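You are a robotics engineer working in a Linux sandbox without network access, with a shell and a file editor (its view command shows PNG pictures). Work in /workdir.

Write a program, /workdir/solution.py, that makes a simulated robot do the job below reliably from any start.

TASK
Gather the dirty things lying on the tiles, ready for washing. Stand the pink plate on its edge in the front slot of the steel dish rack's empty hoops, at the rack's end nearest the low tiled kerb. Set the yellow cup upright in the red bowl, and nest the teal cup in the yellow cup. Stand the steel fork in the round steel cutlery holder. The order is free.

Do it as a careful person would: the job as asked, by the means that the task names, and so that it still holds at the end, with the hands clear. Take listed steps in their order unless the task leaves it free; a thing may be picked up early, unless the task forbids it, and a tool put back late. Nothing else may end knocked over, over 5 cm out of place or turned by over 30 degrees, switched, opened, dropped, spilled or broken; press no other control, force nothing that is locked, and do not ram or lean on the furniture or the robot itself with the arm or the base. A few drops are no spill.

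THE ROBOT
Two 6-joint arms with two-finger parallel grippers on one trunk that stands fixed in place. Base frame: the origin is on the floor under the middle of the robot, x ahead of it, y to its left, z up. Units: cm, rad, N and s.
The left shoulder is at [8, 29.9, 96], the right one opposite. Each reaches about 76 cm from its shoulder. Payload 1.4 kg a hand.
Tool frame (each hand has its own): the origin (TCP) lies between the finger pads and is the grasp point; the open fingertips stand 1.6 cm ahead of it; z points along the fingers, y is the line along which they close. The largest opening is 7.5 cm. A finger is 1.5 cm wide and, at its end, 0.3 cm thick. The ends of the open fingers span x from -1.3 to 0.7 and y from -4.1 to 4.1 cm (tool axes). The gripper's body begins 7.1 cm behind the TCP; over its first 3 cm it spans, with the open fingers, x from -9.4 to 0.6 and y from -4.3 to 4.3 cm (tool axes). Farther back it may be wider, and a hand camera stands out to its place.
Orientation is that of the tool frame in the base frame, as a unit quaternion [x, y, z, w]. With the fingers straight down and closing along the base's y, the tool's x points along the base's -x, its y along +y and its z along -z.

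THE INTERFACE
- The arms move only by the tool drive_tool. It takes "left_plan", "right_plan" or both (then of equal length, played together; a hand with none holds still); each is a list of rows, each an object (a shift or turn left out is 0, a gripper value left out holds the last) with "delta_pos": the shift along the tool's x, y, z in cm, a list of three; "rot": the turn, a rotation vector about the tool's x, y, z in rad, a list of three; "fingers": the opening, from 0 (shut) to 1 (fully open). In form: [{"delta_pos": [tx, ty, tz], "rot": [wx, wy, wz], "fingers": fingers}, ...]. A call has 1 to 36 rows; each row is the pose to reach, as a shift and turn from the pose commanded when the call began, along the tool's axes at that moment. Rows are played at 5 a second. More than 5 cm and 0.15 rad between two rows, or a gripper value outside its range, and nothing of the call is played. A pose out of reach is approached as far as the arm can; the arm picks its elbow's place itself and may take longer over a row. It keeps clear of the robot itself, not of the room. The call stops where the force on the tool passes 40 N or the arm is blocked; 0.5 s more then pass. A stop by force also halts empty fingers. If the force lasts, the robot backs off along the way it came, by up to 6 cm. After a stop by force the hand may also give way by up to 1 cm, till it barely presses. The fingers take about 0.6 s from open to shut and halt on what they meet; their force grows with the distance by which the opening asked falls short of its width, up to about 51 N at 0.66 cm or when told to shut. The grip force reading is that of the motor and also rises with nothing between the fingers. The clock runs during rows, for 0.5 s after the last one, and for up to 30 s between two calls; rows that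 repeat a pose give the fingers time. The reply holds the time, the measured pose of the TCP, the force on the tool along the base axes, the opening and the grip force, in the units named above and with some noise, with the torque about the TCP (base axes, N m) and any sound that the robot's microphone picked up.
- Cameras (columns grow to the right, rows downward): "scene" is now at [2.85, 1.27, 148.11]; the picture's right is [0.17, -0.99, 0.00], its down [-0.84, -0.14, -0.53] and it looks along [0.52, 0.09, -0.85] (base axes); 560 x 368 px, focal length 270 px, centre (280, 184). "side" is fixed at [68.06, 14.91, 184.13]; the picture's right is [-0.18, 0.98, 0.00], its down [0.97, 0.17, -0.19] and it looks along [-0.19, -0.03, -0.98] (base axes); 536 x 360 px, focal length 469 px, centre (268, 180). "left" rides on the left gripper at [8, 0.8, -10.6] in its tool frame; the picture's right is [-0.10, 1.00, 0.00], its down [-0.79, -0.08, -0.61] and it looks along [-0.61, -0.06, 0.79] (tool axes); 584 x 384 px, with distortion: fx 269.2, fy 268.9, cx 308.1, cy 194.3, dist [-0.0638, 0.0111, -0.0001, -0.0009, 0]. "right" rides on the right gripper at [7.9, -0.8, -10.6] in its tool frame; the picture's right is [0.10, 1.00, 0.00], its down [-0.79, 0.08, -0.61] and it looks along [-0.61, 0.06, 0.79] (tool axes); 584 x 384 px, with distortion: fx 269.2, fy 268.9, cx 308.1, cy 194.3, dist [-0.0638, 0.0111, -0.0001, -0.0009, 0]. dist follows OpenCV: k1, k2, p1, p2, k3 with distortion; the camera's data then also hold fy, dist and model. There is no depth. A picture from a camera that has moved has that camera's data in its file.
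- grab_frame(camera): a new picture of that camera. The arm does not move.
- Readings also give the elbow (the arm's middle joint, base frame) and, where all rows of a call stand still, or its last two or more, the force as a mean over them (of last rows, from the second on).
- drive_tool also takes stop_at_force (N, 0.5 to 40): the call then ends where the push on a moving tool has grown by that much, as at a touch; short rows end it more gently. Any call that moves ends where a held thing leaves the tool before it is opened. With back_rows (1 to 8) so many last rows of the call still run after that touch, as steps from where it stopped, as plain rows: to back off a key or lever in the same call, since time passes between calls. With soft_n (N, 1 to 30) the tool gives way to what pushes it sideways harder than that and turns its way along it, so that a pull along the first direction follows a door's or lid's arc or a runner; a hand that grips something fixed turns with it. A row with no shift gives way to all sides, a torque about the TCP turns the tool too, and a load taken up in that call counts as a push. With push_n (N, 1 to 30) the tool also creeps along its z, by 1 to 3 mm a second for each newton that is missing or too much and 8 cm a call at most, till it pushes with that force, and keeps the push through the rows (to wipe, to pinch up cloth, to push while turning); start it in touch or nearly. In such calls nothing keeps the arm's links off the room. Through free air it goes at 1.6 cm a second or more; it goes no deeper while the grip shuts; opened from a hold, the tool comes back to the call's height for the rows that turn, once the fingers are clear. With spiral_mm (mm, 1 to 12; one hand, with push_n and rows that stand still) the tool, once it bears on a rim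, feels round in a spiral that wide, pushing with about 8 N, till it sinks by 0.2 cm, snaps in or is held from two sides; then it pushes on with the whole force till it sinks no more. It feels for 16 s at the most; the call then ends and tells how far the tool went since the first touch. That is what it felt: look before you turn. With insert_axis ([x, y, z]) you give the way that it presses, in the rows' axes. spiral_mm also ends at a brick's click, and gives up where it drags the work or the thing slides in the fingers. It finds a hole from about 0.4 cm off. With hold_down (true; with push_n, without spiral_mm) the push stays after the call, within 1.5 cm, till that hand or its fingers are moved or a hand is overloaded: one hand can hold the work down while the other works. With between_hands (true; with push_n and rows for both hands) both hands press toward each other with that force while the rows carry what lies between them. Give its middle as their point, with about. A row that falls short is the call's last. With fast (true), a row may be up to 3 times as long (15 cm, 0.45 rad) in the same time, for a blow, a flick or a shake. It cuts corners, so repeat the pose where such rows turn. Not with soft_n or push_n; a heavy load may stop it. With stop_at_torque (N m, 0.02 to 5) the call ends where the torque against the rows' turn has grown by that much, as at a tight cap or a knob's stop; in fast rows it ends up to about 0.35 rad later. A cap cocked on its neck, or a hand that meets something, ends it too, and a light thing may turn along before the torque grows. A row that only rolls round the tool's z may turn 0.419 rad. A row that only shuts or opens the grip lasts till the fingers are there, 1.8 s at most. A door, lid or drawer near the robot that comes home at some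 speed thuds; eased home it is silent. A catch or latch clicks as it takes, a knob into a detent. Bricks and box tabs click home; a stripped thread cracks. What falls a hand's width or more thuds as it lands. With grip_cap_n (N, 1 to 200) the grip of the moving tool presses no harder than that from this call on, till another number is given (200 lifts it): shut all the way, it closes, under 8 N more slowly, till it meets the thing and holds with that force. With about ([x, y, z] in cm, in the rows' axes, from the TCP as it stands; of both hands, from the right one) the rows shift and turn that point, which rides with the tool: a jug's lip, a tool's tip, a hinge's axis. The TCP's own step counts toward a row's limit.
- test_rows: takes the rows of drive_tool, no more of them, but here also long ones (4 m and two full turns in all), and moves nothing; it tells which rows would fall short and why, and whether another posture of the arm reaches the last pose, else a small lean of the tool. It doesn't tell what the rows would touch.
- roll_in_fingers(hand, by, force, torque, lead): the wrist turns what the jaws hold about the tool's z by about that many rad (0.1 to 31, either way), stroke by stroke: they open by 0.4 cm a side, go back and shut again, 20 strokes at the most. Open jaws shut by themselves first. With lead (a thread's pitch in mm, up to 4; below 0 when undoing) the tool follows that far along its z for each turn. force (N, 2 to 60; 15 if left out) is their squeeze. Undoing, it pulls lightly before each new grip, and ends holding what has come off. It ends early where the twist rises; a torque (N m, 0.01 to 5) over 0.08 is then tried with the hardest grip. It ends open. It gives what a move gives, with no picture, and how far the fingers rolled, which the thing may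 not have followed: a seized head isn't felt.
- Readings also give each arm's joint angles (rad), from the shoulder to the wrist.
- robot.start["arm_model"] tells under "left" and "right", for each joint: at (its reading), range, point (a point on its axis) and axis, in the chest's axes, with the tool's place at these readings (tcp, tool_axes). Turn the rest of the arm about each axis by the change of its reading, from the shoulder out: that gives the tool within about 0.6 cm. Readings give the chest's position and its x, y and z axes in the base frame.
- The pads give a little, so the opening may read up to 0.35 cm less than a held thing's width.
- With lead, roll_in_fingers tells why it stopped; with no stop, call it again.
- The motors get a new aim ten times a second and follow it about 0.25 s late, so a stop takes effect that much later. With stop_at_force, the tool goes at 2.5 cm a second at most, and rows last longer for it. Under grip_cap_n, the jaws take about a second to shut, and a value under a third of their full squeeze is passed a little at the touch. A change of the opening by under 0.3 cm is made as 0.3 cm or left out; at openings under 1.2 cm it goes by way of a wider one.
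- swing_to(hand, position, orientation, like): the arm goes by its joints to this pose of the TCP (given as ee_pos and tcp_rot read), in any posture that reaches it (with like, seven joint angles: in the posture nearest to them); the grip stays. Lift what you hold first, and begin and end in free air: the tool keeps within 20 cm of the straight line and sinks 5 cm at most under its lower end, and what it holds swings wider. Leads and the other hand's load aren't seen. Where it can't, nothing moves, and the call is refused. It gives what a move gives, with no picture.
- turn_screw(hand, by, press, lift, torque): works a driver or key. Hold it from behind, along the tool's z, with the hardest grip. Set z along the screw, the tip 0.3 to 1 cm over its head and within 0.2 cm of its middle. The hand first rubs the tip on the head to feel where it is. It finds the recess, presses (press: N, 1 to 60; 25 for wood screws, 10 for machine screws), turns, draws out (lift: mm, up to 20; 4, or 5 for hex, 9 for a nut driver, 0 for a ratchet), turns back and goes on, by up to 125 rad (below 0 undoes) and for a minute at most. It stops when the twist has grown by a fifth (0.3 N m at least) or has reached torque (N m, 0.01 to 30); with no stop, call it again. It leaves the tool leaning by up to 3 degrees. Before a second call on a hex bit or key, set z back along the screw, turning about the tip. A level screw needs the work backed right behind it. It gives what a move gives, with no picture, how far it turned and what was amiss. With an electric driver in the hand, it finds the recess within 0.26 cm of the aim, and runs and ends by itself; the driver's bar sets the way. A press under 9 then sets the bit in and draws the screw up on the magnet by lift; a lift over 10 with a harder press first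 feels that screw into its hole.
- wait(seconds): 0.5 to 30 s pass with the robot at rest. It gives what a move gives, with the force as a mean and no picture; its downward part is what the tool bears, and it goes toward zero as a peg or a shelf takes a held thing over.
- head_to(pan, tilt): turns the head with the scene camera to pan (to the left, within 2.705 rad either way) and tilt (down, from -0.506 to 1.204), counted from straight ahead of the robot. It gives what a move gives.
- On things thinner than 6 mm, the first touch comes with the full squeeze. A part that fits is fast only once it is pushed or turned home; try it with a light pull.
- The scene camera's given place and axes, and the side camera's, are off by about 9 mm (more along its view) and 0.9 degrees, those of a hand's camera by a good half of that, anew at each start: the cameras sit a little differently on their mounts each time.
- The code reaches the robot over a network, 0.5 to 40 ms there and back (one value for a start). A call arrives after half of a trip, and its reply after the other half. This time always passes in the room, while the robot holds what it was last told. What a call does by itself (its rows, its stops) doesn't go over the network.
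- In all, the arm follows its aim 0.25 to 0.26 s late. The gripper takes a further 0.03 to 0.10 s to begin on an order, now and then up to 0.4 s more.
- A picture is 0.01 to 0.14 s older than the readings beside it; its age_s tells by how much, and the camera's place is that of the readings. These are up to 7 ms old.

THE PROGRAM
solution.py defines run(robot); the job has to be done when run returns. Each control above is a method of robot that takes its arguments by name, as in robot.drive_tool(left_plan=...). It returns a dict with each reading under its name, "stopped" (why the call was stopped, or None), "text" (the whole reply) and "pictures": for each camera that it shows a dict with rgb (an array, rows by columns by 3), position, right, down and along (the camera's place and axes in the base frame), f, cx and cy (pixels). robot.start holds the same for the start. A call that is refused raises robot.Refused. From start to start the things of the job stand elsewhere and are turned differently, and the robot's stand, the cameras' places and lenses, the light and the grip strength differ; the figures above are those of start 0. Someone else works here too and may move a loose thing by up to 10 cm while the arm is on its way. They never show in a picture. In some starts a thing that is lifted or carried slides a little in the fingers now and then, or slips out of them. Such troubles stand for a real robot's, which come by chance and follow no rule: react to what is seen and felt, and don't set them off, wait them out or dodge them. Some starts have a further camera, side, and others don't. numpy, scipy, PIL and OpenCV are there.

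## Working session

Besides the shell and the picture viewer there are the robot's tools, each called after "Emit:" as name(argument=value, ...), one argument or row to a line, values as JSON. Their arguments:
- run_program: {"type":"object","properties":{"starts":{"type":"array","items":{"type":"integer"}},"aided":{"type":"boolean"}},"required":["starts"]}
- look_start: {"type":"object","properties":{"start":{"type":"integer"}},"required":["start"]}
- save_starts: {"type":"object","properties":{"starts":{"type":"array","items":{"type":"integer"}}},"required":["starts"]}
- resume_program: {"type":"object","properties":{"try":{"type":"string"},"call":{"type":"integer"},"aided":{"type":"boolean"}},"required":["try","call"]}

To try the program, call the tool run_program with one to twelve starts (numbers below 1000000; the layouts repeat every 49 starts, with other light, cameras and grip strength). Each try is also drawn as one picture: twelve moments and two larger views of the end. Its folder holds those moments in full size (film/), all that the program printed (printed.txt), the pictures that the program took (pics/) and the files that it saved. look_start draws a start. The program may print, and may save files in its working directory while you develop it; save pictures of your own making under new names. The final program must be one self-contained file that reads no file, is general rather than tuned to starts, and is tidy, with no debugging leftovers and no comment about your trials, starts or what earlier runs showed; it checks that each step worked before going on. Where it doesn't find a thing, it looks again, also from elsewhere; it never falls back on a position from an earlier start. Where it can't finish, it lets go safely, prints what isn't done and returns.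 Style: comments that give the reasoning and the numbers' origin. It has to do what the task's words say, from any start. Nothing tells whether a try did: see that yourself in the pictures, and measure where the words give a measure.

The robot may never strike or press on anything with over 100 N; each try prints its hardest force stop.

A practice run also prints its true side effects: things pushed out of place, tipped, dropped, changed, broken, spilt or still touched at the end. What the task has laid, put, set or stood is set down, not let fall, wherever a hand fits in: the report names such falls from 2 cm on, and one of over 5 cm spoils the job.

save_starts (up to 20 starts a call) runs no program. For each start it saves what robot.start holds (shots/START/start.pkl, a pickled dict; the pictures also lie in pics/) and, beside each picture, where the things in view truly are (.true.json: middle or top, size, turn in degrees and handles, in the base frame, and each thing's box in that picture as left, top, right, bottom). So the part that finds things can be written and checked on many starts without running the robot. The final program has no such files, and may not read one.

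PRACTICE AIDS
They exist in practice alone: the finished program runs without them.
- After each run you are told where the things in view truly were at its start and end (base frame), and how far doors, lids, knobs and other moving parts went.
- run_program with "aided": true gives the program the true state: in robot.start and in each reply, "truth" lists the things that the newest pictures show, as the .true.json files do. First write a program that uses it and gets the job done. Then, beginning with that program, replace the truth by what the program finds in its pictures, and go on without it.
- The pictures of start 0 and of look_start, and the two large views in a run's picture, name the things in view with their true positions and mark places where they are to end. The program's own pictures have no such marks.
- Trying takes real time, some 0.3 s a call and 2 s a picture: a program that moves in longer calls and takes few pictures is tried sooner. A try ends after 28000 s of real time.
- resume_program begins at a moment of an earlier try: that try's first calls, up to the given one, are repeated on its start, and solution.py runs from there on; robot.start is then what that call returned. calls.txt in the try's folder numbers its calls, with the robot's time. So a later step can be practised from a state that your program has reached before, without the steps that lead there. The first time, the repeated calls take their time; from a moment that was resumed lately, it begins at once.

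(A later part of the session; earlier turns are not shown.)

```bash
cd /workdir; sed -n 1,330p src/p7_steps.py
```

```text
# --------------------------------------------------------------------------------------------
# The job
# --------------------------------------------------------------------------------------------
class Grip:
    """Tool poses in a thing's frame: to look at it from, to start the last bit from, to hold it."""

    def __init__(self, hover, near, hold, opening, force=200, widths=None, held=None, cost=0.0, rise=5.0):
        self.hover, self.near, self.hold = hover, near, hold
        self.held = inverse(hold) if held is None else held      # the thing's pose in the shut hand
        self.opening, self.force, self.widths, self.cost, self.rise = opening, force, widths, cost, rise


def cup_grip(azimuth, sense, pitch, lean=0.0):
    """A pinch of the wall, 2.4 cm below the rim; the cup is too wide to be taken from outside.

    A hand that leans outward gets at a cup under something. It tips the cup up as it shuts, and
    so needs to lift it less.
    """
    rim, hand = turn(2, azimuth) @ shift(3.5, 0, 8), shift(z=-0.8) @ pointing(sense * math.pi / 2, pitch)
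    hover, near, hold = (rim @ turn(1, lean) @ shift(z=up) @ hand for up in (5.5, 3.2, 0))
    return Grip(hover, near, hold, 4 + 2 * lean, 25, (0.2, 1.1), inverse(rim @ hand), lean, 5 - 5.5 * lean)


def cup_clasp(azimuth, slant, facing):
    """Around a fallen cup 2.2 cm from its foot, where it is 6 cm wide.

    The hand slants toward the foot, and with facing above 0 its camera is on the mouth's side.
    """
    hold = (shift(z=2.2) @ turn(2, azimuth) @ turn(1, -math.pi / 2 - slant)
            @ pointing(0, 0, math.pi if facing > 0 else 0))
    return Grip(hold @ shift(z=-8), hold @ shift(z=-5), hold, FULL_GAP, 12, (4.8, 7.0))


def plate_grip(azimuth, roll):
    """A bite along the wall, which slopes by 27 degrees. Only one 4 cm deep keeps the plate's angle."""
    rim = shift(10.7, 0, 3.2) @ pointing(math.pi, (90 - 27) * DEG) @ shift(x=-0.3) @ turn(2, roll) @ shift(z=-1.6)
    poses = shift(z=2.5) @ rim @ shift(z=-3), rim @ shift(z=-1.2), rim @ shift(z=4)
    return Grip(*turn(2, azimuth) @ poses, 3.0, 200, (0.5, 1.5), inverse(poses[2]))   # held: x toward the bite


def fork_spread(tool):
    """How wide the part of the fork is that comes between the fingers, which are 47 degree wedges."""
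    x, y, z = carry(inverse(tool), FORK_POINTS).T
    return 2 * np.abs(y[(x < 1) & (z < 2.7 + 1.07 * x)]).max()


def fork_grip(rest, x, facing, tilt, skew=0.0):
    """A pinch at x along a fork that rests this way, the camera toward the tines or away (facing).

    Both fingertips touch the tiles, since the flat handle rolls out of a pinch that leans sideways.
    Fingers that come down askew turn the fork straight as they shut.
    """
    back, spine, ahead = carry(rest, fork_points(x + np.array([-0.7, 0, 0.7])))
    station = (inverse(rest) @ shift(*spine[:2], 0.2)
               @ turn(2, math.atan2(*(ahead - back)[1::-1]) + (0 if facing > 0 else math.pi)))
    hand = pointing(0, tilt, math.pi) @ shift(z=-1.5)
    place = station @ turn(2, skew)
    # The hand camera sees what is less than 6 cm to its side of the fingers.
    unseen = carry(inverse(place @ shift(z=7) @ hand), fork_points(9.0 * facing))[0] - 6
    hover = place @ shift(max(0, unseen) / math.cos(tilt), 0, 7) @ hand
    # It holds best in a deep bite near its centre of gravity, with nothing wider between the fingers.
    edges = carry(rest, fork_points(x, (-1, 1)))
    bite, wider = edges[:, 2].max(), fork_spread(station @ hand) - abs(edges[1, 1] - edges[0, 1])
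    opening = fork_spread(place @ hand) + 2.2
    cost = (1.1 / min(bite, 1.1)) ** 2 - 1 + (x / 8) ** 2 + max(0, wider) + (skew / 0.7) ** 2
    return Grip(hover, place @ shift(z=2.6) @ hand, place @ hand, opening, 25, (0.12, 2.9),
                inverse(station @ hand), cost if bite > 0.5 and opening <= FULL_GAP else math.inf)


def slot_way(lean, spin):
    """The plate's poses from above the hoops down to the rails, a good cm clear of both hoops."""
    x = 0.5 + 0.06 * (lean / DEG - 35)
    return [in_slot(x - 0.26 * up, lean, up, spin) for up in (11.5, 7, 2.5, 0)]


def in_holder(held, end, azimuth, lean):
    """The tool in the holder's frame, with that end of the fork (1: tines) on the floor.

    The fork leans away from the hand, about 2.5 cm from the wall at its foot and at the rim.
    """
    foot, neck = carry(held, fork_points(np.array([9.7, -1.5]) * end))
    pitch = math.atan2(*(foot - neck)[::2]) - lean
    return (turn(2, azimuth) @ shift(-2.2, 0, HOLDER_FLOOR - TILES) @ pointing(0, pitch) @ shift(*-foot))


def least(options):
    """The option, a tuple that begins with its effort, that takes the least."""
    return min(options, key=lambda option: option[0], default=(math.inf,))


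def easiest(options, thing):
    effort, *best = least(options)
    if effort == math.inf:
        raise Trouble(f"no arm can take the {thing.name} and bring it to its place")
    return best


class Job(Workplace):
    def __init__(self, robot):
        super().__init__(robot)
        self.tried = []                        # (arm, tool pose) of each grip that was begun
        self.origin = None                     # the tool's pose where the thing in hand was taken

    # ---- choosing ----

    def effort(self, arm, poses, obstacles, gap):
        """Grows as poses come close to the arm's limits or to obstacles; infinite beyond them."""
        postures = list(itertools.takewhile(lambda q: slack(q) > LEAST_SLACK, map(arm.posture, poses)))
        if len(postures) < len(poses):
            return math.inf
        reach = min(map(slack, postures)) - LEAST_SLACK
        room = min(arm.clearance(q, obstacles, gap, working=True) for q in postures)
        return 0.1 / min(reach, 0.5) + 1.5 / min(room, 4) if room > 0.3 else math.inf

    def taking(self, arm, pose, grip, obstacles):
        """The effort of a grip on a thing at this pose; one like a grip that went wrong counts for more."""
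        hold = pose @ grip.hold
        if slack(arm.posture(hold)) <= LEAST_SLACK:
            return math.inf
        again = sum(other is arm and np.all(np.less(apart(old, hold), (4, 0.6))) for other, old in self.tried)
        poses = [pose @ grip.hover, pose @ grip.near, hold, shift(z=grip.rise) @ hold]
        return self.effort(arm, poses, obstacles, grip.opening) + grip.cost + 0.4 * again

    def laying(self, arm, down, obstacles, gap):
        """The effort of coming down to a tool pose and drawing back from it."""
        return self.effort(arm, [down, shift(z=4) @ down, down @ shift(z=-6)], obstacles, gap)

    def room_around(self, thing, pose):
        """How far each part of a thing at this pose stays from other things and from the counter's edge."""
        spheres = carry_spheres(pose, thing.spheres)
        boxes, cylinders, others = self.obstacles(self.arms[0], (thing,))
        return np.hstack([spheres[:, :1] - COUNTER_EDGE - 1, box_gaps(spheres, boxes[1:]),
                          cylinder_gaps(spheres, cylinders), sphere_gaps(spheres, others)]).min(1)

    def has_room(self, thing, pose):
        return self.room_around(thing, pose).min() > 2

    def can_slide(self, thing, poses):
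        """Whether a thing passes through these poses without coming up against anything."""
        needed = np.minimum(self.room_around(thing, thing.pose) - 0.4, 0.6)
        return all(np.all(self.room_around(thing, pose) > needed) for pose in poses)

    def strokes(self, thing, tips):
        """Efforts of drawing the tips of shut fingers through these points, with each arm and slant."""
        for arm in self.arms:
            obstacles = self.obstacles(arm, (thing,))
            for heading, (pitch, roll) in itertools.product(range(0, 360, 20), ((0, 0), (15, 0), (25, 90), (25, -90))):
                way = [shift(*tip) @ pointing(heading * DEG, pitch * DEG, roll * DEG) @ shift(z=-1.6) for tip in tips]
                poses = [way[0] @ shift(z=-7), *way, way[-1] @ shift(z=-6)]
                yield self.effort(arm, poses, obstacles, 0) + pitch / 50, arm, poses

    # ---- taking and letting go ----

    def refit(self, view, thing):
        """Places a thing as the hand camera sees it, so that what is left of the arm's error cancels."""
        if thing is self.fork:
            pose, score = fit_fork(view, thing.pose, way_up(thing.pose))
            seen = score > 0.27
        else:
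            pose, share = fit_outline([view], thing, thing.pose, np.array([1.5, 1.5, 0.4, 0, 0, 0.2]))
            seen = share > 0.25
        if not seen or np.any(np.greater(apart(pose, thing.pose), (2.5, 0.3))):
            raise Trouble(f"the {thing.name} is not where it was")
        thing.pose = pose

    def reach_for(self, arm, thing, grip):
        self.tried.append((arm, thing.pose @ grip.hold))
        arm.travel(arm.posture(thing.pose @ grip.hover), gap=grip.opening)
        self.refit(arm.look(), thing)
        arm.glide(thing.pose @ grip.near, within=0.25)

    def close(self, arm, grip):
        arm.fingers(0, grip_cap_n=grip.force)
        return grip.widths[0] < arm.gap < grip.widths[1]

    def lift(self, arm, thing, grip):
        self.origin = arm.tool()
        arm.thing, arm.held = thing, grip.held
        arm.glide(shift(z=grip.rise) @ self.origin)
        self.check_hand(arm)

    def check_hand(self, arm):
        if not arm.gripping:
            raise Trouble(f"the {arm.thing.name} has slipped from the fingers")

    def look_in_hand(self, arm):
        """Measures how the round thing in hand sits now; it may have slid."""
        view = arm.look()
        pose, share = fit_outline([view], arm.thing, arm.tool() @ arm.held, LOOSE / 2)
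        if share < 0.3:
            raise Trouble(f"the {arm.thing.name} does not sit in the fingers as it should")
        arm.held = inverse(arm.tool()) @ pose
        return view

    def let_go(self, arm, opening):
        if arm.thing:
            arm.thing.pose = arm.tool() @ arm.held
            self.fork_may_stand |= arm.thing is self.fork
        arm.fingers(opening)
        arm.thing = None

    def back_out(self, arm):
        """Draws the open fingers straight back, clear of what they were around."""
        ways = [arm.tool() @ shift(z=-6), arm.tool() @ shift(z=-4), shift(z=5) @ arm.tool()]
        for goal in ways:
            if slack(arm.posture(goal)) > 0.05:
                return arm.glide(goal, within=0.8)

    def lay_down(self, arm, rest, opening):
        arm.travel(arm.posture(shift(z=4) @ rest))
        arm.lower(rest)
        self.let_go(arm, opening)
        self.back_out(arm)

    def slide(self, thing, ways):
        """Pushes a thing over the tiles in the best of these ways: (effort left, new pose, fingertips' points)."""
        best = least((later + effort, arm, poses, goal) for later, goal, tips in sorted(ways, key=lambda w: w[0])[:16]
                     for effort, arm, poses in self.strokes(thing, tips))
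        if best[0] == math.inf:
            return False
        arm, (hover, *stroke), goal = easiest([best], thing)
        self.calibrate(arm, stroke[:1])
        arm.travel(arm.posture(hover), gap=0)
        view = arm.look()
        if thing is self.plate:                # a stroke that misses the fork does no harm
            self.refit(view, thing)
        arm.glide(stroke[0] @ shift(z=-1.5), within=0.3)
        for pose in stroke:
            arm.glide(pose, step=0.8)
        thing.pose = goal
        return True

    def recover(self):
        """After trouble: sets what is still in hand down where it was taken, and gets the fingers clear."""
        for arm in self.arms:
            for _ in range(3):
                try:
                    opening = min(FULL_GAP, arm.gap + 2.5)
                    if arm.thing and arm.gripping:
                        if slack(arm.posture(shift(z=5) @ arm.tool())) > 0.05:
                            arm.glide(shift(z=5) @ arm.tool())
                        self.lay_down(arm, self.origin, opening)
                    elif arm.thing or arm.gap < 2.5 or arm.gripping:
                        self.dropped |= {arm.thing} - {None}
                        self.let_go(arm, opening)
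                    if arm.clearance(arm.q, self.obstacles(arm)) < 2.5:
                        self.back_out(arm)
                    break
                except Trouble as trouble:
                    print(f"clearing up: {trouble}")

    # ---- the steps ----

    def cup_options(self, cup, pose, puts):
        """Efforts of pinching the cup at this pose and setting it in, with the container's options given."""
        obstacles = {arm: self.obstacles(arm, (cup,), hollow=self.dishes) for arm in self.arms}
        for effort, arm, grips, put in puts:
            for grip in grips:
                yield effort + self.taking(arm, pose, grip, obstacles[arm]), arm, grip, put

    def cup_spots(self, cup, puts, limit, obstacles):
        """Poses in which a cup can be left on the tiles, each with the effort that then remains.

        Let go at a tilt of under 33 degrees, it rights itself; from more it settles on its side.
        """
        raising = [cup_clasp(0, -50 * DEG, 1)] + [cup_grip(math.pi, sense, 20 * DEG) for sense in (1, -1)]
        for spot in [carry(cup.pose, cup.middle)[:2], *itertools.product(range(-50, -25, 6), range(-36, 19, 6))]:
            standing = on_tiles(cup, spot, 0, 0)
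            later = least(self.cup_options(cup, standing, puts))[0] if self.has_room(cup, standing) else math.inf
            for tilt, yaw in itertools.product((0, 15, 80, 110), range(0, 360, 45)):
                pose = on_tiles(cup, spot, yaw * DEG, tilt * DEG)
                if later < limit and self.has_room(cup, pose):
                    rest = settled(cup, pose)
                    more = 0 if tilt < 45 else 2 + min(
                        self.taking(arm, rest, grip, obstacles[arm]) for arm in self.arms for grip in raising)
                    yield later + more + 2 * apart(pose, rest)[1] + apart(pose, cup.pose)[0] / 40, pose

    def move_cup(self, cup, puts, limit):
        """Stands a fallen or hemmed-in cup where it takes less effort than the limit, or lays it better."""
        obstacles = {arm: self.obstacles(arm, (cup,), hollow=self.dishes) for arm in self.arms}
        azimuths = np.arange(0, 360, 15) * DEG
        kinds = [[cup_grip(a, sense, pitch * DEG, lean * DEG) for a in azimuths] for sense in (1, -1)
                 for pitch in (10, 30, 42) for lean in ((0, 18, 32, 42) if cup.pose[2, 2] > 0.95 else (0,))]
        # Slanted toward the mouth, the jaws' slide would meet the rim unless it is on the foot's side.
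        kinds += [[cup_clasp(a, slant * DEG, facing) for a in azimuths] for facing in (1, -1)
                  for slant in (-55, -45, -35, -15, 0, 15, 30, 45, 60) if slant >= 0 or facing > 0]
        takes = [least((self.taking(arm, cup.pose, grip, obstacles[arm]), arm, grip, grips[0]) for grip in grips)
                 for arm in self.arms for grips in kinds]
        best = (math.inf,)
        for (effort, arm, grip, put), (later, pose) in itertools.product(
                takes, self.cup_spots(cup, puts, limit, obstacles)):
            if effort + later < best[0]:
                down = pose @ inverse(put.held)
                laying = self.laying(arm, down, obstacles[arm], grip.opening)
                best = least([best, (effort + laying + later, arm, grip, down)])
        if best[0] == math.inf:
            return False
        arm, grip, down = easiest([best], cup)
        self.calibrate(arm, [cup.pose @ grip.hold])
        self.take_cup(arm, cup, grip)
        self.lay_down(arm, down, grip.opening)
        self.doubtful.add(cup)                 # it may roll
        return True

    def take_cup(self, arm, cup, grip):
        self.reach_for(arm, cup, grip)
        arm.glide(cup.pose @ grip.hold)
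        if apart(arm.tool(), cup.pose @ grip.hold)[0] > 0.7:
            arm.glide(cup.pose @ grip.hold)
        if not self.close(arm, grip):
            raise Trouble(f"the fingers missed the {cup.name}")
        self.lift(arm, cup, grip)

    def set_cup(self, cup, container, rise):
        """Sets a cup into a container, where it comes to stand that much higher than the container."""
        seat = shift(*container.pose[:3, 3] + UP * rise)
        above = container.height + 3 - rise
        puts = []
        # A hand that slants by more than 20 degrees loses a cup below it from its camera's sight.
        pitches = (20, 10, 30) if container is self.bowl else (20, 10)
        for arm, sense, pitch in itertools.product(self.arms, (1, -1), pitches):
            obstacles = self.obstacles(arm, (cup, self.yellow), hollow=(self.bowl,))
            grips = [cup_grip(a * DEG, sense, pitch * DEG) for a in range(0, 360, 15)]
            effort, put = least((self.effort(arm, [seat @ grip.hold, shift(z=above) @ seat @ grip.hold,
                                                   seat @ grip.hold @ shift(z=-6)], obstacles, 3), grip)
                                for grip in grips)
            if effort < math.inf:
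                puts.append((effort + abs(pitch - 20) / 50, arm, grips, put))
```

```bash
cd /workdir; sed -n 331,700p src/p7_steps.py; cat dev/t_fland.py; cat dev/dbg.py
```

```text
        best = least(self.cup_options(cup, cup.pose, puts))
        if best[0] > 4.5 and self.move_cup(cup, puts, best[0] - 1.5):
            return
        arm, grip, put = easiest([best], cup)
        spin = put.hold @ inverse(grip.hold)

        self.calibrate(arm, [cup.pose @ grip.hold, seat @ put.hold])
        self.take_cup(arm, cup, grip)

        arm.travel(arm.posture(shift(z=above) @ seat @ put.hold))
        self.check_hand(arm)
        self.refit(self.look_in_hand(arm), container)
        axis = container.pose[:3, 2]
        seat = twist(np.r_[container.pose[:3, 3] + axis * rise, np.cross(UP, axis)])
        goal = seat @ spin @ inverse(arm.held)
        arm.glide(shift(z=1.5 if container is self.bowl else 4.3) @ goal, within=0.2)
        if arm.lower(goal) > 1.5:
            raise Trouble(f"the {cup.name} does not go down into the {container.name}")
        self.let_go(arm, 2.5)
        self.back_out(arm)

    def set_yellow(self):
        self.set_cup(self.yellow, self.bowl, YELLOW_SEAT - TILES)

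    def nest_teal(self):
        self.set_cup(self.teal, self.yellow, TEAL_SEAT - YELLOW_SEAT)

    def push_poses(self, arm, tool, spin):
        """Tool poses in which the lower fingertip tips the released plate upright; None if too far."""
        tip = np.array([0, -math.copysign(2.25, tool[2, 1]), 1.6])
        start, end = carry(tool, tip), carry(in_slot(-0.5, 3 * DEG, 0, spin), (8.3, 0, 2.7))
        for pitch in range(0, 41, 5):          # a flatter hand reaches farther
            poses = [shift(*start + (end - start) * k + UP * math.sin(k * math.pi))
                     @ turn(1, -pitch * DEG * k) @ shift(*-start) @ tool for k in (0.25, 0.5, 0.75, 1)]
            if min(slack(arm.posture(pose)) for pose in poses) > LEAST_SLACK + 0.02:
                return poses
        return None

    def slot_options(self, arm, held):
        """Efforts of standing the plate in the slot with each lean and spin."""
        obstacles = self.obstacles(arm, (self.plate,))
        for lean, spin in itertools.product((35, 40, 45), range(-40, 41, 10)):
            poses = [pose @ inverse(held) for pose in slot_way(lean * DEG, spin * DEG)]
            effort = self.effort(arm, poses, obstacles, 4.5)
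            if effort < math.inf and self.push_poses(arm, poses[-1], spin * DEG):
                yield effort + (lean - 35) / 10 + abs(spin) / 60, lean * DEG, spin * DEG

    def plate_options(self, pose, slots):
        """Efforts of taking the plate at this pose and racking it, with the slot's options given."""
        for effort, arm, roll, lean, spin in slots:
            obstacles = self.obstacles(arm, (self.plate,))
            for azimuth in range(0, 360, 10):
                grip = plate_grip(azimuth * DEG, roll)
                yield effort + self.taking(arm, pose, grip, obstacles), arm, grip, lean, spin

    def draw_plate(self, slots, limit):
        """Draws a hemmed-in plate by its inner wall to where it takes less effort than the limit."""
        plate, ways = self.plate, []
        middle = np.array([*plate.pose[:2, 3], TILES + 1])
        for spot in itertools.product(range(-44, -23, 2), range(-18, 11, 4)):
            move = (*spot, TILES + 1) - middle
            goal, length = shift(*move) @ plate.pose, np.linalg.norm(move)
            if length > 4 and self.can_slide(plate, between(plate.pose, goal, 8)):
                room = np.clip(self.room_around(plate, goal).min(), 0.5, 3)
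                later = least(self.plate_options(goal, slots))[0] + length / 25 + 2 / room
                if later < limit:
                    # The tips meet the wall 6 cm from the middle; there it is too low to tip the plate.
                    ways.append((later, goal, [middle, middle + move + 6 * unit(move)]))
        return self.slide(plate, ways)

    def rack_plate(self):
        """The rack is too far for a hand from above, so the plate goes in leaning and is then tipped up."""
        plate, slots = self.plate, []
        for arm, roll in itertools.product(self.arms, (math.pi / 2, -math.pi / 2)):
            effort, *how = least(self.slot_options(arm, plate_grip(0, roll).held))
            if effort < math.inf:
                slots.append((effort, arm, roll, *how))
        best = least(self.plate_options(plate.pose, slots))
        if best[0] > 4.5 and self.draw_plate(slots, best[0] - 1.5):
            return
        arm, grip, lean, spin = easiest([best], plate)

        self.calibrate(arm, [plate.pose @ grip.hold, slot_way(lean, spin)[-1] @ inverse(grip.held)])
        self.reach_for(arm, plate, grip)
        for deeper in (0, 0.5, 1.0):
            arm.glide(plate.pose @ grip.hold @ shift(z=deeper), step=0.8)
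            if self.close(arm, grip):
                break
            arm.fingers(grip.opening)
        else:
            raise Trouble("the fingers get no firm bite on the plate")
        self.lift(arm, plate, grip)

        self.look_in_hand(arm)
        lean, spin = easiest(self.slot_options(arm, arm.held), plate)
        arm.travel(arm.posture(slot_way(lean, spin)[0] @ inverse(arm.held)))
        self.check_hand(arm)
        self.look_in_hand(arm)
        lean, spin = easiest(self.slot_options(arm, arm.held), plate)
        *way, rest = [pose @ inverse(arm.held) for pose in slot_way(lean, spin)]
        for pose in way:
            arm.glide(pose, step=0.8, within=0.35)
        if arm.lower(rest) > 1.5:
            raise Trouble("the plate does not go down between the hoops")
        arm.fingers(2.0)
        self.let_go(arm, 4.5)
        self.tip_up(arm, rest, spin)

    def tip_up(self, arm, rest, spin):
        plate = self.plate
        poses = self.push_poses(arm, arm.tool(), spin) or self.push_poses(arm, rest, spin)
        for pose in poses:
            arm.glide(pose, step=0.6)
        arm.glide(poses[-1])
        plate.pose = in_slot(-0.5, 0)
        self.back_out(arm)

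    def holder_options(self, arm, held, end):
        """Efforts of standing the fork in the holder from each direction and with each lean."""
        obstacles = self.obstacles(arm, (self.fork,), hollow=(self.holder,))
        for azimuth, lean in itertools.product(range(0, 360, 20), (20, 10)):
            inside = in_holder(held, end, azimuth * DEG, lean * DEG)
            rest = self.holder.pose @ inside
            effort = self.effort(arm, [rest, shift(z=14) @ rest, rest @ shift(z=-6)], obstacles, 2.5)
            yield effort + (20 - lean) / 40, inside

    def fork_options(self, pose, stands):
        """Efforts of taking the fork at this pose and standing it, with the holder's options given."""
        obstacles = {arm: self.obstacles(arm, (self.fork,)) for arm in self.arms}
        for effort, arm, grip, inside in stands:
            yield effort + self.taking(arm, pose, grip, obstacles[arm]), arm, grip, inside

    def take_fork(self, arm, grip):
        self.reach_for(arm, self.fork, grip)
        if arm.lower(self.fork.pose @ grip.hold, press=0.6) > 0.9:
            raise Trouble("the fingertips do not get down to the tiles")
        if not self.close(arm, grip):
            raise Trouble("the fingers missed the fork")
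        self.lift(arm, self.fork, grip)

    def sweep_fork(self, limit):
        """Swings a hemmed-in fork to where taking it is less effort than the limit, or toward the open tiles.

        It rests on the end of its handle and the back of its head; pushed near one, it turns about the other.
        """
        fork, rest, ways = self.fork, way_up(self.fork.pose), []
        obstacles = {arm: self.obstacles(arm, (fork,)) for arm in self.arms}
        grips = [fork_grip(rest, x, facing, tilt * DEG)
                 for x in (0.5, 4.5) for facing in (1, -1) for tilt in range(-30, 31, 15)]
        for (pivot, stations), side, angle in itertools.product(
                ((-9, (2.5, 8)), (5, (-3,))), (1, -1), (20, 40, 60, 80)):
            poses = [level(fork.pose) @ shift(pivot) @ turn(2, part * side * angle * DEG) @ shift(-pivot) @ rest
                     for part in np.linspace(0, 1, 5)]
            if self.can_slide(fork, poses):
                later = min(12, *(self.taking(arm, poses[-1], grip, obstacles[arm])
                                  for arm in self.arms for grip in grips))
                far = np.linalg.norm(poses[-1][:3, 3] - WORK_MIDDLE)
                for x in stations if later < limit else ():
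                    tips = [carry(level(pose), (x, carry(rest, fork_points(x))[1] - side * beside, 0.1))
                            for pose, beside in zip(poses, (3.5, 1.3, 1.3, 1.3, 1.3))]
                    ways.append((later + far / 10 + (x / 8) ** 2, poses[-1], tips))
        return self.slide(fork, ways)

    def move_fork(self, rest, stands, limit):
        """Takes an awkwardly lying fork anyhow, and lays it where it takes less effort than the limit."""
        fork, takes, spots = self.fork, [], []
        for arm in self.arms:
            obstacles = self.obstacles(arm, (fork,))
            for x, facing, tilt, skew in itertools.product(
                    (-4.5, -2, 0.5, 2, 4.5, 7.5), (1, -1), range(-45, 31, 15), (0, -25, 25, -45, 45)):
                grip = fork_grip(rest, x, facing, tilt * DEG, skew * DEG)
                takes.append((self.taking(arm, fork.pose, grip, obstacles), arm, grip))
        if least(takes)[0] > 4 and self.sweep_fork(least(takes)[0] - 1):
            return True
        for x, y, yaw in itertools.product((-44, -36, -28), (-22, -12, -2), range(0, 360, 30)):
            spot = shift(x, y, TILES) @ turn(2, yaw * DEG) @ rest
            if self.has_room(fork, spot):
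                spots.append((least(self.fork_options(spot, stands[:8]))[0], spot))
        options = []
        for effort, arm, grip in sorted(takes, key=lambda take: take[0])[:25]:
            obstacles = self.obstacles(arm, (fork,))
            for later, spot in spots:
                if later < limit and effort < math.inf:
                    down = spot @ inverse(grip.held)
                    laying = self.laying(arm, down, obstacles, 3.2)
                    options.append((effort + laying + later + apart(spot, fork.pose)[0] / 40, arm, grip, down))
        if least(options)[0] == math.inf:
            return False
        arm, grip, down = easiest(options, fork)
        self.calibrate(arm, [fork.pose @ grip.hold])
        self.take_fork(arm, grip)
        self.lay_down(arm, down, arm.gap + 2.2)
        return True

    def stand_fork(self):
        """The end on the camera's side goes down: the tines, unless it lies face down and is taken by them."""
        fork, stands = self.fork, []
        rest = way_up(fork.pose)
        end, stations = (1, (0.5, -1.5, -3.5)) if rest[2, 2] > -0.7 else (-1, (3.5, 5))
        for arm, x, tilt in itertools.product(self.arms, stations, range(-20, 31, 10)):
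            grip = fork_grip(rest, x, end, tilt * DEG)
            effort, inside = least(self.holder_options(arm, grip.held, end))
            if effort < math.inf:
                stands.append((effort, arm, grip, inside))
        stands.sort(key=lambda stand: stand[0] + stand[2].cost)
        best = least(self.fork_options(fork.pose, stands))
        if best[0] > 4.5 and self.move_fork(rest, stands, best[0] - 1):
            return
        arm, grip, inside = easiest([best], fork)

        rest = self.holder.pose @ inside
        self.calibrate(arm, [fork.pose @ grip.hold, rest])
        self.take_fork(arm, grip)
        arm.travel(arm.posture(shift(z=14) @ rest))
        self.check_hand(arm)
        pose = self.see([self.overview()], self.holder)
        if pose is not None and apart(pose, self.holder.pose)[0] > 1.5:
            raise Trouble("the cutlery holder is not where it was")
        arm.glide(shift(z=12.5) @ rest, within=0.5)
        arm.glide(shift(z=2.5) @ rest, within=0.5)
        if arm.lower(rest) > 3:
            raise Trouble("the fork does not go down into the holder")
        self.let_go(arm, arm.gap + 1.7)
        self.back_out(arm)
        self.check_fork()

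    def check_fork(self):
        """Steel hardly shows in steel; but had the fork missed the holder, it would lie on the tiles."""
        for arm in self.arms:
            self.park(arm)
        views = [self.overview()]
        views += filter(None, [self.look_at(self.holder.pose[:2, 3], views)])
        pose = self.see(views, self.holder)
        if pose is None or math.dist(pose[:2, 3], self.fork.pose[:2, 3]) > HOLDER_RIM + 1:
            raise Trouble("the cutlery holder is not where the fork was let go")
        if self.fork_clue(views)[1] > FORK_CLUE:
            raise Trouble("the fork has fallen beside the holder")
        self.placed.add(self.fork)

    def work(self):
        """Does step after step, and looks afresh after each; returns what is left undone."""
        steps = {self.yellow: (self.set_yellow, self.bowl), self.teal: (self.nest_teal, self.yellow),
                 self.plate: (self.rack_plate, self.plate), self.fork: (self.stand_fork, self.holder)}
        attempts = dict.fromkeys(steps, 0)
        self.find_room()
        while True:
            self.survey()
            # What merely fell into its place is taken again and set down properly.
            undone = [thing for thing in steps if thing not in self.placed - self.dropped]
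            ready = [thing for thing in undone if thing.pose is not None and attempts[thing] < 8
                     and steps[thing][1].pose is not None and steps[thing][1] not in set(undone) - {thing}]
            if not ready:
                return [thing.name for thing in undone]
            thing = min(ready, key=lambda thing: attempts[thing] // 3)   # doing the others may make room
            attempts[thing] += 1
            self.dropped.discard(thing)
            try:
                steps[thing][0]()
            except Trouble as trouble:
                print(f"{thing.name}: {trouble}")
                self.doubtful |= {thing, self.yellow} if thing is self.teal else {thing}
                self.recover()


def run(robot):
    try:
        undone = Job(robot).work()
    except Trouble as trouble:
        undone = [f"the whole job, since {trouble}"]
    print("Not done: " + ", ".join(undone) if undone else "All four things are in their places.")
"""fork fallen anywhere"""
from t_move import *
import t_move
def moved(kind,n):
    j=fakejob(n%40); rng=np.random.default_rng(n+11); th=j.fork
    j.yellow.pose=j.goal(j.yellow); j.teal.pose=j.goal(j.teal); j.plate.pose=j.goal(j.plate); r=rng.choice(4,p=(.4,.3,.15,.15))
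    while True:
        c=th.pose[:2,3]+(j.holder.pose-th.pose)[:2,3]*rng.uniform(0,1)+rng.normal(size=2)*8
        P=shift(*c,75)@turn(2,rng.uniform(0,6.3))@FORK_RESTS[r]
        if j.room_around(th,P).min()>-1: th.pose=P; th.name='fork'; j.r=r; return j,th
t_move.moved=moved
def go4(n):
    ok,s=go3('fork',n); j,th=moved('',n); return ok,f'rest {j.r} yaw {math.atan2(th.pose[1,0],th.pose[0,0])/DEG:.0f} holder {j.holder.pose[:2,3].round()} '+s
if __name__=='__main__':
    from multiprocessing import Pool
    L=range(*map(int,sys.argv[1].split(':'))) if ':' in sys.argv[1] else map(int,sys.argv[1:])
    with Pool(2) as p: R=p.map(go4,L,1)
    print(sum(r[0] for r in R),'of',len(R),'without trouble',sum(r[0] and '!' not in r[1] for r in R),'slides',sum('slide' in r[1] for r in R))
    for ok,s in R:
        if not ok or s.count('slide')>1 or os.environ.get('ALL'): print(s[:200])


# ---- experiment helpers ----
import pickle, time, traceback
np.set_printoptions(precision=2,suppress=True,linewidth=170)
_log=open('log.txt','w'); _views=[]
def log(*a): print(*a,file=_log,flush=True)
_print=print
def print(*a,**k):
    _print(*a,**k)
    if 'file' not in k: log('PRINT',*a)
def desc(P):
    return f"{P[:3,3]} z-axis {P[:3,2]} tilt {math.degrees(math.acos(max(-1,min(1,P[2,2])))):.1f}"
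def _save(name,v,T,gap,place):
    d=dict(v.__dict__); d.pop('grey'); d.pop('hsv')
    with open('views.pkl','ab') as f: pickle.dump((name,d,T,gap,{t.name:t.pose for t in place.things},[(a.thing and a.thing.name,a.held,a.tool()) for a in place.arms]),f)
    _views.append(name); return len(_views)-1
_look=Arm.look
def _look2(self):
    v=_look(self); k=_save(self.name,v,self.tool(),self.gap,self.place); log('  look',k,self.name,'sd %.2f'%self.unsureness(self.q)); return v
Arm.look=_look2
_ov=Workplace.overview
def _ov2(self):
    v=_ov(self); log('  overview',_save('scene',v,None,None,self)); return v
Workplace.overview=_ov2
def _notes(r): return [l for l in r['text'].split('\n') if any(w in l.lower() for w in('reach','sound','heard','thud','micro','left the'))] or ''
_play=Arm.play
def _play2(self,path,*a,**k):
    goal=self.tool(path[-1]); n=len(path)
    try: _play(self,path,*a,**k)
    finally:
        r=self.place.reading; T=self.tool()
        log(f"   t={r['t']:.1f} {self.name} {n} rows at",T[:3,3],'err',T[:3,3]-goal[:3,3],'%.1f deg'%(apart(T,goal)[1]/DEG),'F',np.array(r[self.name+'_force']),'gap',self.gap,r[self.name+'_grasp_force'],'slack %.2f'%slack(self.q),r['stopped'] or '',_notes(r))
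Arm.play=_play2
_fing=Arm.fingers
def _fing2(self,gap,**k):
    _fing(self,gap,**k); r=self.place.reading; log(f"   t={r['t']:.1f} fingers",gap,'->',self.gap,r[self.name+'_grasp_force'],self.tool()[:3,3],'F',np.array(r[self.name+'_force']),r['stopped'] or '',_notes(r))
Arm.fingers=_fing2
def _wrap(cls,name,after=None):
    f=getattr(cls,name)
    def g(self,*a,**k):
        t0=time.process_time(); log(f'>{name}',*[getattr(x,'name','') for x in a])
        try: r=f(self,*a,**k)
        except Trouble as t: log(f'!{name}:',t); raise
        if after: after(self,r,*a)
        if time.process_time()-t0>3: log(f'<{name} cpu {time.process_time()-t0:.0f}s')
        return r
    setattr(cls,name,g)
def _sv(self,r):
    for t in self.things: log('    ',t.name,None if t.pose is None else (t.pose[:3,3].round(1).tolist(),round(math.atan2(t.pose[1,0],t.pose[0,0])/DEG),round(math.acos(min(1,t.pose[2,2]))/DEG)),'PLACED' if t in self.placed else '')
_wrap(Workplace,'survey',_sv)
for _n in 'look_at move_fork sweep_fork slide move_cup draw_plate tip_up set_yellow nest_teal rack_plate stand_fork reach_for lift let_go back_out recover'.split(): _wrap(Job,_n)
_wrap(Job,'refit',lambda s,r,v,t:log('     ->',t.pose[:3,3],round(math.atan2(t.pose[1,0],t.pose[0,0])/DEG)))
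_wrap(Job,'look_in_hand',lambda s,r,a:log('     held',untwist(a.held)[:3],a.held[:3,2],a.held[:3,0]))
_run=run
_last={}
_NAMES=('pink plate','red bowl','yellow cup','teal cup','fork','steel spoon holder')
def tlog(job,*names,r=None):
    r=r or job.robot.grab_frame(camera='side')
    for t in r.get('truth',[]):
        if t['name'] in (names or _NAMES) and 'centre' in t:
            c=carry(job.base,t['centre']); key=(*np.round(c*2),t.get('tilt'))
            if names or _last.get(t['name'])!=key:
                _last[t['name']]=key
                est=''
                for a in job.arms:
                    if a.thing and a.thing.name==t['name']:
                        P=a.tool()@a.held; est=f'  IN HAND est-true {carry(P,getattr(a.thing,"middle",(0,0,1.1)))-c} est tilt {math.acos(P[2,2])/DEG:.0f}'
                log('      TRUE',t['name'],c,'tilt',t.get('tilt'),'yaw %.0f'%(t.get('yaw',0)+math.atan2(job.base[1,0],job.base[0,0])/DEG),t.get('foot_top_z'),est)
_init=Workplace.__init__
class _Spy:
    def __init__(s,robot,job): s.r=robot; s.job=job
    def __getattr__(s,n): return getattr(s.r,n)
    def grab_frame(s,camera):
        r=s.r.grab_frame(camera=camera)
        if s.job.base is not None and camera!='side': tlog(s.job,r=r)
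        return r
def _init2(self,robot): _init(self,_Spy(robot,self))
Workplace.__init__=_init2
def run(robot):
    try: _run(robot)
    except BaseException: log(traceback.format_exc()); raise
```

```bash
cd /workdir/dev; cat t_move.py fake.py; cat build.sh
```

```text
"""planner coverage with one thing moved: t_move.py KIND N | KIND n1 n2 ..."""
from t_plan import *
import traceback,builtins
def moved(kind,n):
    j=fakejob(n%40); rng=np.random.default_rng(n+7); th=getattr(j,kind)
    for _ in range(500):
        a=rng.uniform(0,6.3); P=shift(*rng.uniform(5,10)*np.array([math.cos(a),math.sin(a)]))@th.pose; pts=carry(P,th.points)
        def far(o): return np.linalg.norm(pts[:,None,:2]-carry(o.pose,o.points)[:,:2],axis=2).min()>.8 and np.linalg.norm(P[:2,3]-o.pose[:2,3])>6
        sp=np.column_stack([pts,np.zeros(len(pts))])
        if -57<pts[:,0].min() and box_gaps(sp,FIXED_BOXES[1:]).min()>.3 and np.linalg.norm(pts[:,:2]-(-36,-63),axis=1).min()>16 and all(far(o) for o in j.things if o is not th): th.pose=P; break
    return j,th
def go3(kind,n):
    j,th=moved(kind,n); OUT.clear(); j.looks=0; t0=time.time(); head=f'{n} [{th.pose[:2,3].round()}] '
    def survey():
        j.searching=True
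        for a in j.arms: j.park(a)
        for t in j.dishes:
            if j.in_place(t,t.pose): j.placed.add(t)
            else: t.pose=settled(t,t.pose)
        j.fork_may_stand=j.fork in j.placed; j.searching=False
        if th in j.placed and not os.environ.get('WHOLE'): raise StopIteration
    j.survey=survey; j.find_room=lambda:None
    lib.print=lambda s:OUT.append('!'+s[:4]+':'+s.split(': ')[1][:22]) if '!'+s[:4]+':'+s.split(': ')[1][:22] not in OUT[-1:] else None
    try: un=j.work()
    except StopIteration: un=[]
    return not un,head+' | '.join(OUT)+f' {time.time()-t0:.0f}s'
if __name__=='__main__':
    from multiprocessing import Pool
    L=range(*map(int,sys.argv[2].split(':'))) if ':' in sys.argv[2] else map(int,sys.argv[2:])
    with Pool(2) as p: R=p.starmap(go3,[(sys.argv[1],n) for n in L],1)
    print(sys.argv[1],sum(r[0] for r in R),'of',len(R),'without trouble',sum(r[0] and '!' not in r[1] for r in R))
    for ok,s in R:
        if not ok or os.environ.get('ALL'): print(s)
from lib import *
import lib
class FakeRobot:
    """ideal kinematic robot"""
    class Refused(Exception): pass
    def __init__(s,st): s.start=st; s.r=dict(st); s.rows=0; s.calls=0
    def drive_tool(s,left_plan=None,right_plan=None,**k):
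        h,sd,rows=('left',1,left_plan) if left_plan else ('right',-1,right_plan)
        T=forward(sd,np.delete(s.r[h+'_joint angles'],2)); prev=T; s.r=dict(s.r); s.calls+=1
        for r in rows:
            P=T@twist(np.r_[r.get('delta_pos',[0]*3),r.get('rot',[0]*3)]); d=apart(P,prev); assert d[0]<5 and d[1]<.15,d; prev=P; s.rows+=1
            if 'fingers' in r: s.r[h+'_finger_gap']=max(.7,7.5*r['fingers']); s.r[h+'_grasp_force']=20
        s.r[h+'_joint angles']=np.insert(backward(sd,P),2,0); s.r['stopped']=None
        return s.r
    def head_to(s,**k): return s.r
def fakejob(i,cls=None):
    s,T=load(i); lib.fit_hand_camera=lambda v,g:(v.pose,1)
    j=(cls or Job)(FakeRobot(s)); j.base=trueroom(T); j.T=T
    for th,ns in ((j.plate,['pink plate']),(j.bowl,['red bowl','dirty bowl']),(j.yellow,['yellow cup']),(j.teal,['teal cup']),(j.holder,['steel spoon holder','spoon holder'])):
        t=T[[n for n in ns if n in T][0]]; c=carry(j.base,t.get('centre') or t['top']); th.pose=shift(c[0],c[1],75)
    t=T['fork']; j.fork.pose=j.base@shift(t['centre'][0],t['centre'][1],75)@turn(2,t['yaw']*DEG)
    return j
#!/bin/bash
# usage: build.sh [extra files]
cd /workdir; cat src/p[0-9]*.py "$@" > solution.py; python3 -c "import ast;ast.parse(open('solution.py').read())"; wc -l solution.py
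```

```bash
cd /workdir; grep -n "rack_plate" runs/020_start88/log.txt; awk '/>rack_plate/{c++} c>=1' runs/020_start88/log.txt | head -75 | cut -c1-200
```

```text
108:>rack_plate
122:!rack_plate: the pink plate is not where it was
138:>rack_plate
162:>rack_plate
193:!rack_plate: the plate does not go down between the hoops
299:>rack_plate
>rack_plate
   t=95.0 left 30 rows at [-39.29  -7.18  90.42] err [0.09 0.7  0.08] 1.0 deg F [-0.8  1.5  0.7] gap 2.47 0.0 slack 0.48  
  look 13 left sd 0.14
   t=97.7 left 10 rows at [-34.5   -0.32  88.97] err [-0.03 -0.48 -0.85] 0.8 deg F [ 6.1 -4.5  1.7] gap 2.47 0.0 slack 0.51  
  look 14 left sd 0.12
   t=99.8 left 7 rows at [-44.09 -16.61  90.7 ] err [0.08 0.24 0.88] 1.3 deg F [-4.8 10.2 -2.1] gap 2.47 0.0 slack 0.38  
  look 15 left sd 0.14
>reach_for left pink plate 
   t=102.8 left 11 rows at [-37.23  -4.97  83.05] err [ 0.06  0.3  -0.01] 0.4 deg F [-0.9  5.5  0.7] gap 2.98 0.2 slack 0.31  
      TRUE pink plate [-35.57   1.36  76.7 ] tilt 0 yaw -90 [75.0, 78.5] 
  look 16 left sd 0.19
>refit  pink plate
!refit: the pink plate is not where it was
!reach_for: the pink plate is not where it was
!rack_plate: the pink plate is not where it was
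PRINT pink plate: the pink plate is not where it was
>recover
>survey
   t=109.8 left 32 rows at [-69.    42.07 102.38] err [-0.   -0.17  0.19] 1.2 deg F [2.7 3.4 2.2] gap 2.98 0.0 slack 0.09  
  overview 17
>look_at  
   t=118.1 left 34 rows at [-33.4    1.58  93.93] err [-0.06  0.08 -0.1 ] 0.2 deg F [-4.3  3.5 -1.1] gap 2.98 0.1 slack 0.18  
  look 18 left sd 0.12
   t=127.8 left 34 rows at [-69.36  42.12 102.3 ] err [-0.37 -0.12  0.12] 0.2 deg F [ 0.9 -2.2 -1.8] gap 2.98 0.1 slack 0.08  
     red bowl ([-49.5, 11.3, 75.5], 0, 0) 
     teal cup ([-48.8, 12.5, 80.5], -1, 0) PLACED
     yellow cup ([-49.5, 11.3, 76.0], 0, 0) PLACED
     pink plate ([-34.8, -0.7, 75.0], -1, 0) 
     cutlery holder ([-30.4, -29.0, 75.0], 0, 0) 
     fork ([-53.5, -24.9, 75.0], 84, 0) 
>rack_plate
>draw_plate  
   t=133.7 right 24 rows at [-35.5   -1.33  84.76] err [-0.38 -0.34  0.22] 0.8 deg F [-8.1 -7.6 -0.6] gap 0.0 41.2 slack 0.46  
  look 19 right sd 0.16
>refit  pink plate
     -> [-34.89  -0.69  75.15] -1
   t=135.1 right 4 rows at [-34.83  -0.49  81.13] err [0.29 0.51 0.59] 0.7 deg F [ 0.4 -0.2  2. ] gap 0.0 41.1 slack 0.47  
   t=135.8 right 1 rows at [-35.11  -1.04  80.24] err [ 0.01 -0.05 -0.31] 0.3 deg F [1.5 0.7 2.4] gap 0.0 40.8 slack 0.49  
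   t=136.6 right 1 rows at [-35.29  -1.04  80.25] err [-0.17 -0.04 -0.29] 0.4 deg F [ 3.3  2.4 -0.5] gap 0.0 40.8 slack 0.49  
   t=137.3 right 1 rows at [-35.26  -1.02  80.37] err [-0.14 -0.02 -0.17] 0.5 deg F [-6.3 -4.6 -0.3] gap 0.0 40.1 slack 0.48  
   t=138.4 right 3 rows at [-34.95  -0.84  78.25] err [0.17 0.16 0.7 ] 0.8 deg F [0.8 0.7 1.6] gap 0.0 41.2 slack 0.50  
   t=139.2 right 1 rows at [-35.18  -0.92  77.45] err [-0.06  0.08 -0.09] 0.3 deg F [-1.6 -1.1  1.6] gap 0.0 40.8 slack 0.50  
   t=142.9 right 16 rows at [-24.89  -6.92  77.45] err [-0.16  0.07 -0.09] 0.3 deg F [-7.9 -2.6  1. ] gap 0.0 41.0 slack 0.33  
   t=144.4 right 5 rows at [-25.06  -7.24  81.86] err [-0.17 -0.32 -1.6 ] 1.6 deg F [ 0.6 -0.1 -1.9] gap 0.0 41.0 slack 0.25  
>survey
   t=149.6 right 23 rows at [-48.66 -49.53 102.41] err [ 0.55 -0.18  0.17] 1.2 deg F [ 3.2 -0.6  2.4] gap 0.0 40.7 slack 0.09  
      TRUE pink plate [-30.86  -1.01  76.7 ] tilt 0 yaw -89 [75.0, 78.5] 
  overview 20
     red bowl ([-49.5, 11.4, 75.5], 0, 0) 
     teal cup ([-48.8, 12.5, 80.5], -2, 0) PLACED
     yellow cup ([-49.5, 11.4, 76.0], 0, 0) PLACED
     pink plate ([-30.3, -3.0, 75.1], -1, 0) 
     cutlery holder ([-30.4, -29.0, 75.0], 0, 0) 
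     fork ([-53.5, -24.9, 75.0], 84, 0) 
>rack_plate
>reach_for left pink plate 
   t=157.5 left 34 rows at [-42.89 -10.36  83.54] err [ 0.16 -0.13  0.34] 0.8 deg F [ 0.7 -2.7 -0.1] gap 2.98 0.1 slack 0.41  
  look 21 left sd 0.14
>refit  pink plate
     -> [-30.65  -2.91  75.54] -1
   t=158.7 left 3 rows at [-41.9   -9.43  80.4 ] err [ 0.15 -0.14  0.12] 0.8 deg F [-0.4  0.4  3.1] gap 2.98 0.0 slack 0.47  
   t=160.7 left 7 rows at [-37.97  -6.94  77.96] err [0.03 0.08 0.05] 0.2 deg F [-0.9 -1.7  1.7] gap 2.98 0.1 slack 0.47  
   t=161.8 fingers 0 -> 0.59 52.7 [-37.97  -6.98  77.93] F [-0.8 -0.5  1.1]  
>lift left pink plate 
   t=163.3 left 5 rows at [-38.21  -6.52  81.39] err [-0.24  0.46 -1.54] 2.0 deg F [ 0.  -2.7 -2.7] gap 0.59 52.8 slack 0.47  
>look_in_hand left
      TRUE pink plate [-31.14  -0.33  80.1 ] tilt 1 yaw -89 [78.1, 82.1]   IN HAND est-true [ 0.27 -2.05  0.66] est tilt 2
  look 22 left sd 0.16
     held [1.03 1.04 8.37] [ 0.06  0.87 -0.49] [-0.   -0.49 -0.87]
   t=170.6 left 28 rows at [-10.89   0.83 112.84] err [ 0.05 -0.07  0.43] 0.8 deg F [-8.9  4.4 -4.9] gap 0.24 53.3 slack 0.27  
>look_in_hand left
      TRUE pink plate [ -3.07   1.57 107.2 ] tilt 139 yaw 102 [96.6, 117.7]   IN HAND est-true [-2.15 -2.01  0.1 ] est tilt 126
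  look 23 left sd 0.21
     held [ 1.56 -0.26  8.55] [-0.06  0.97 -0.22] [-0.   -0.22 -0.98]
   t=172.4 left 6 rows at [-11.71   1.36 111.75] err [0.36 0.22 0.04] 1.0 deg F [-1.   0.4 -0.3] gap 0.24 53.1 slack 0.21  
```

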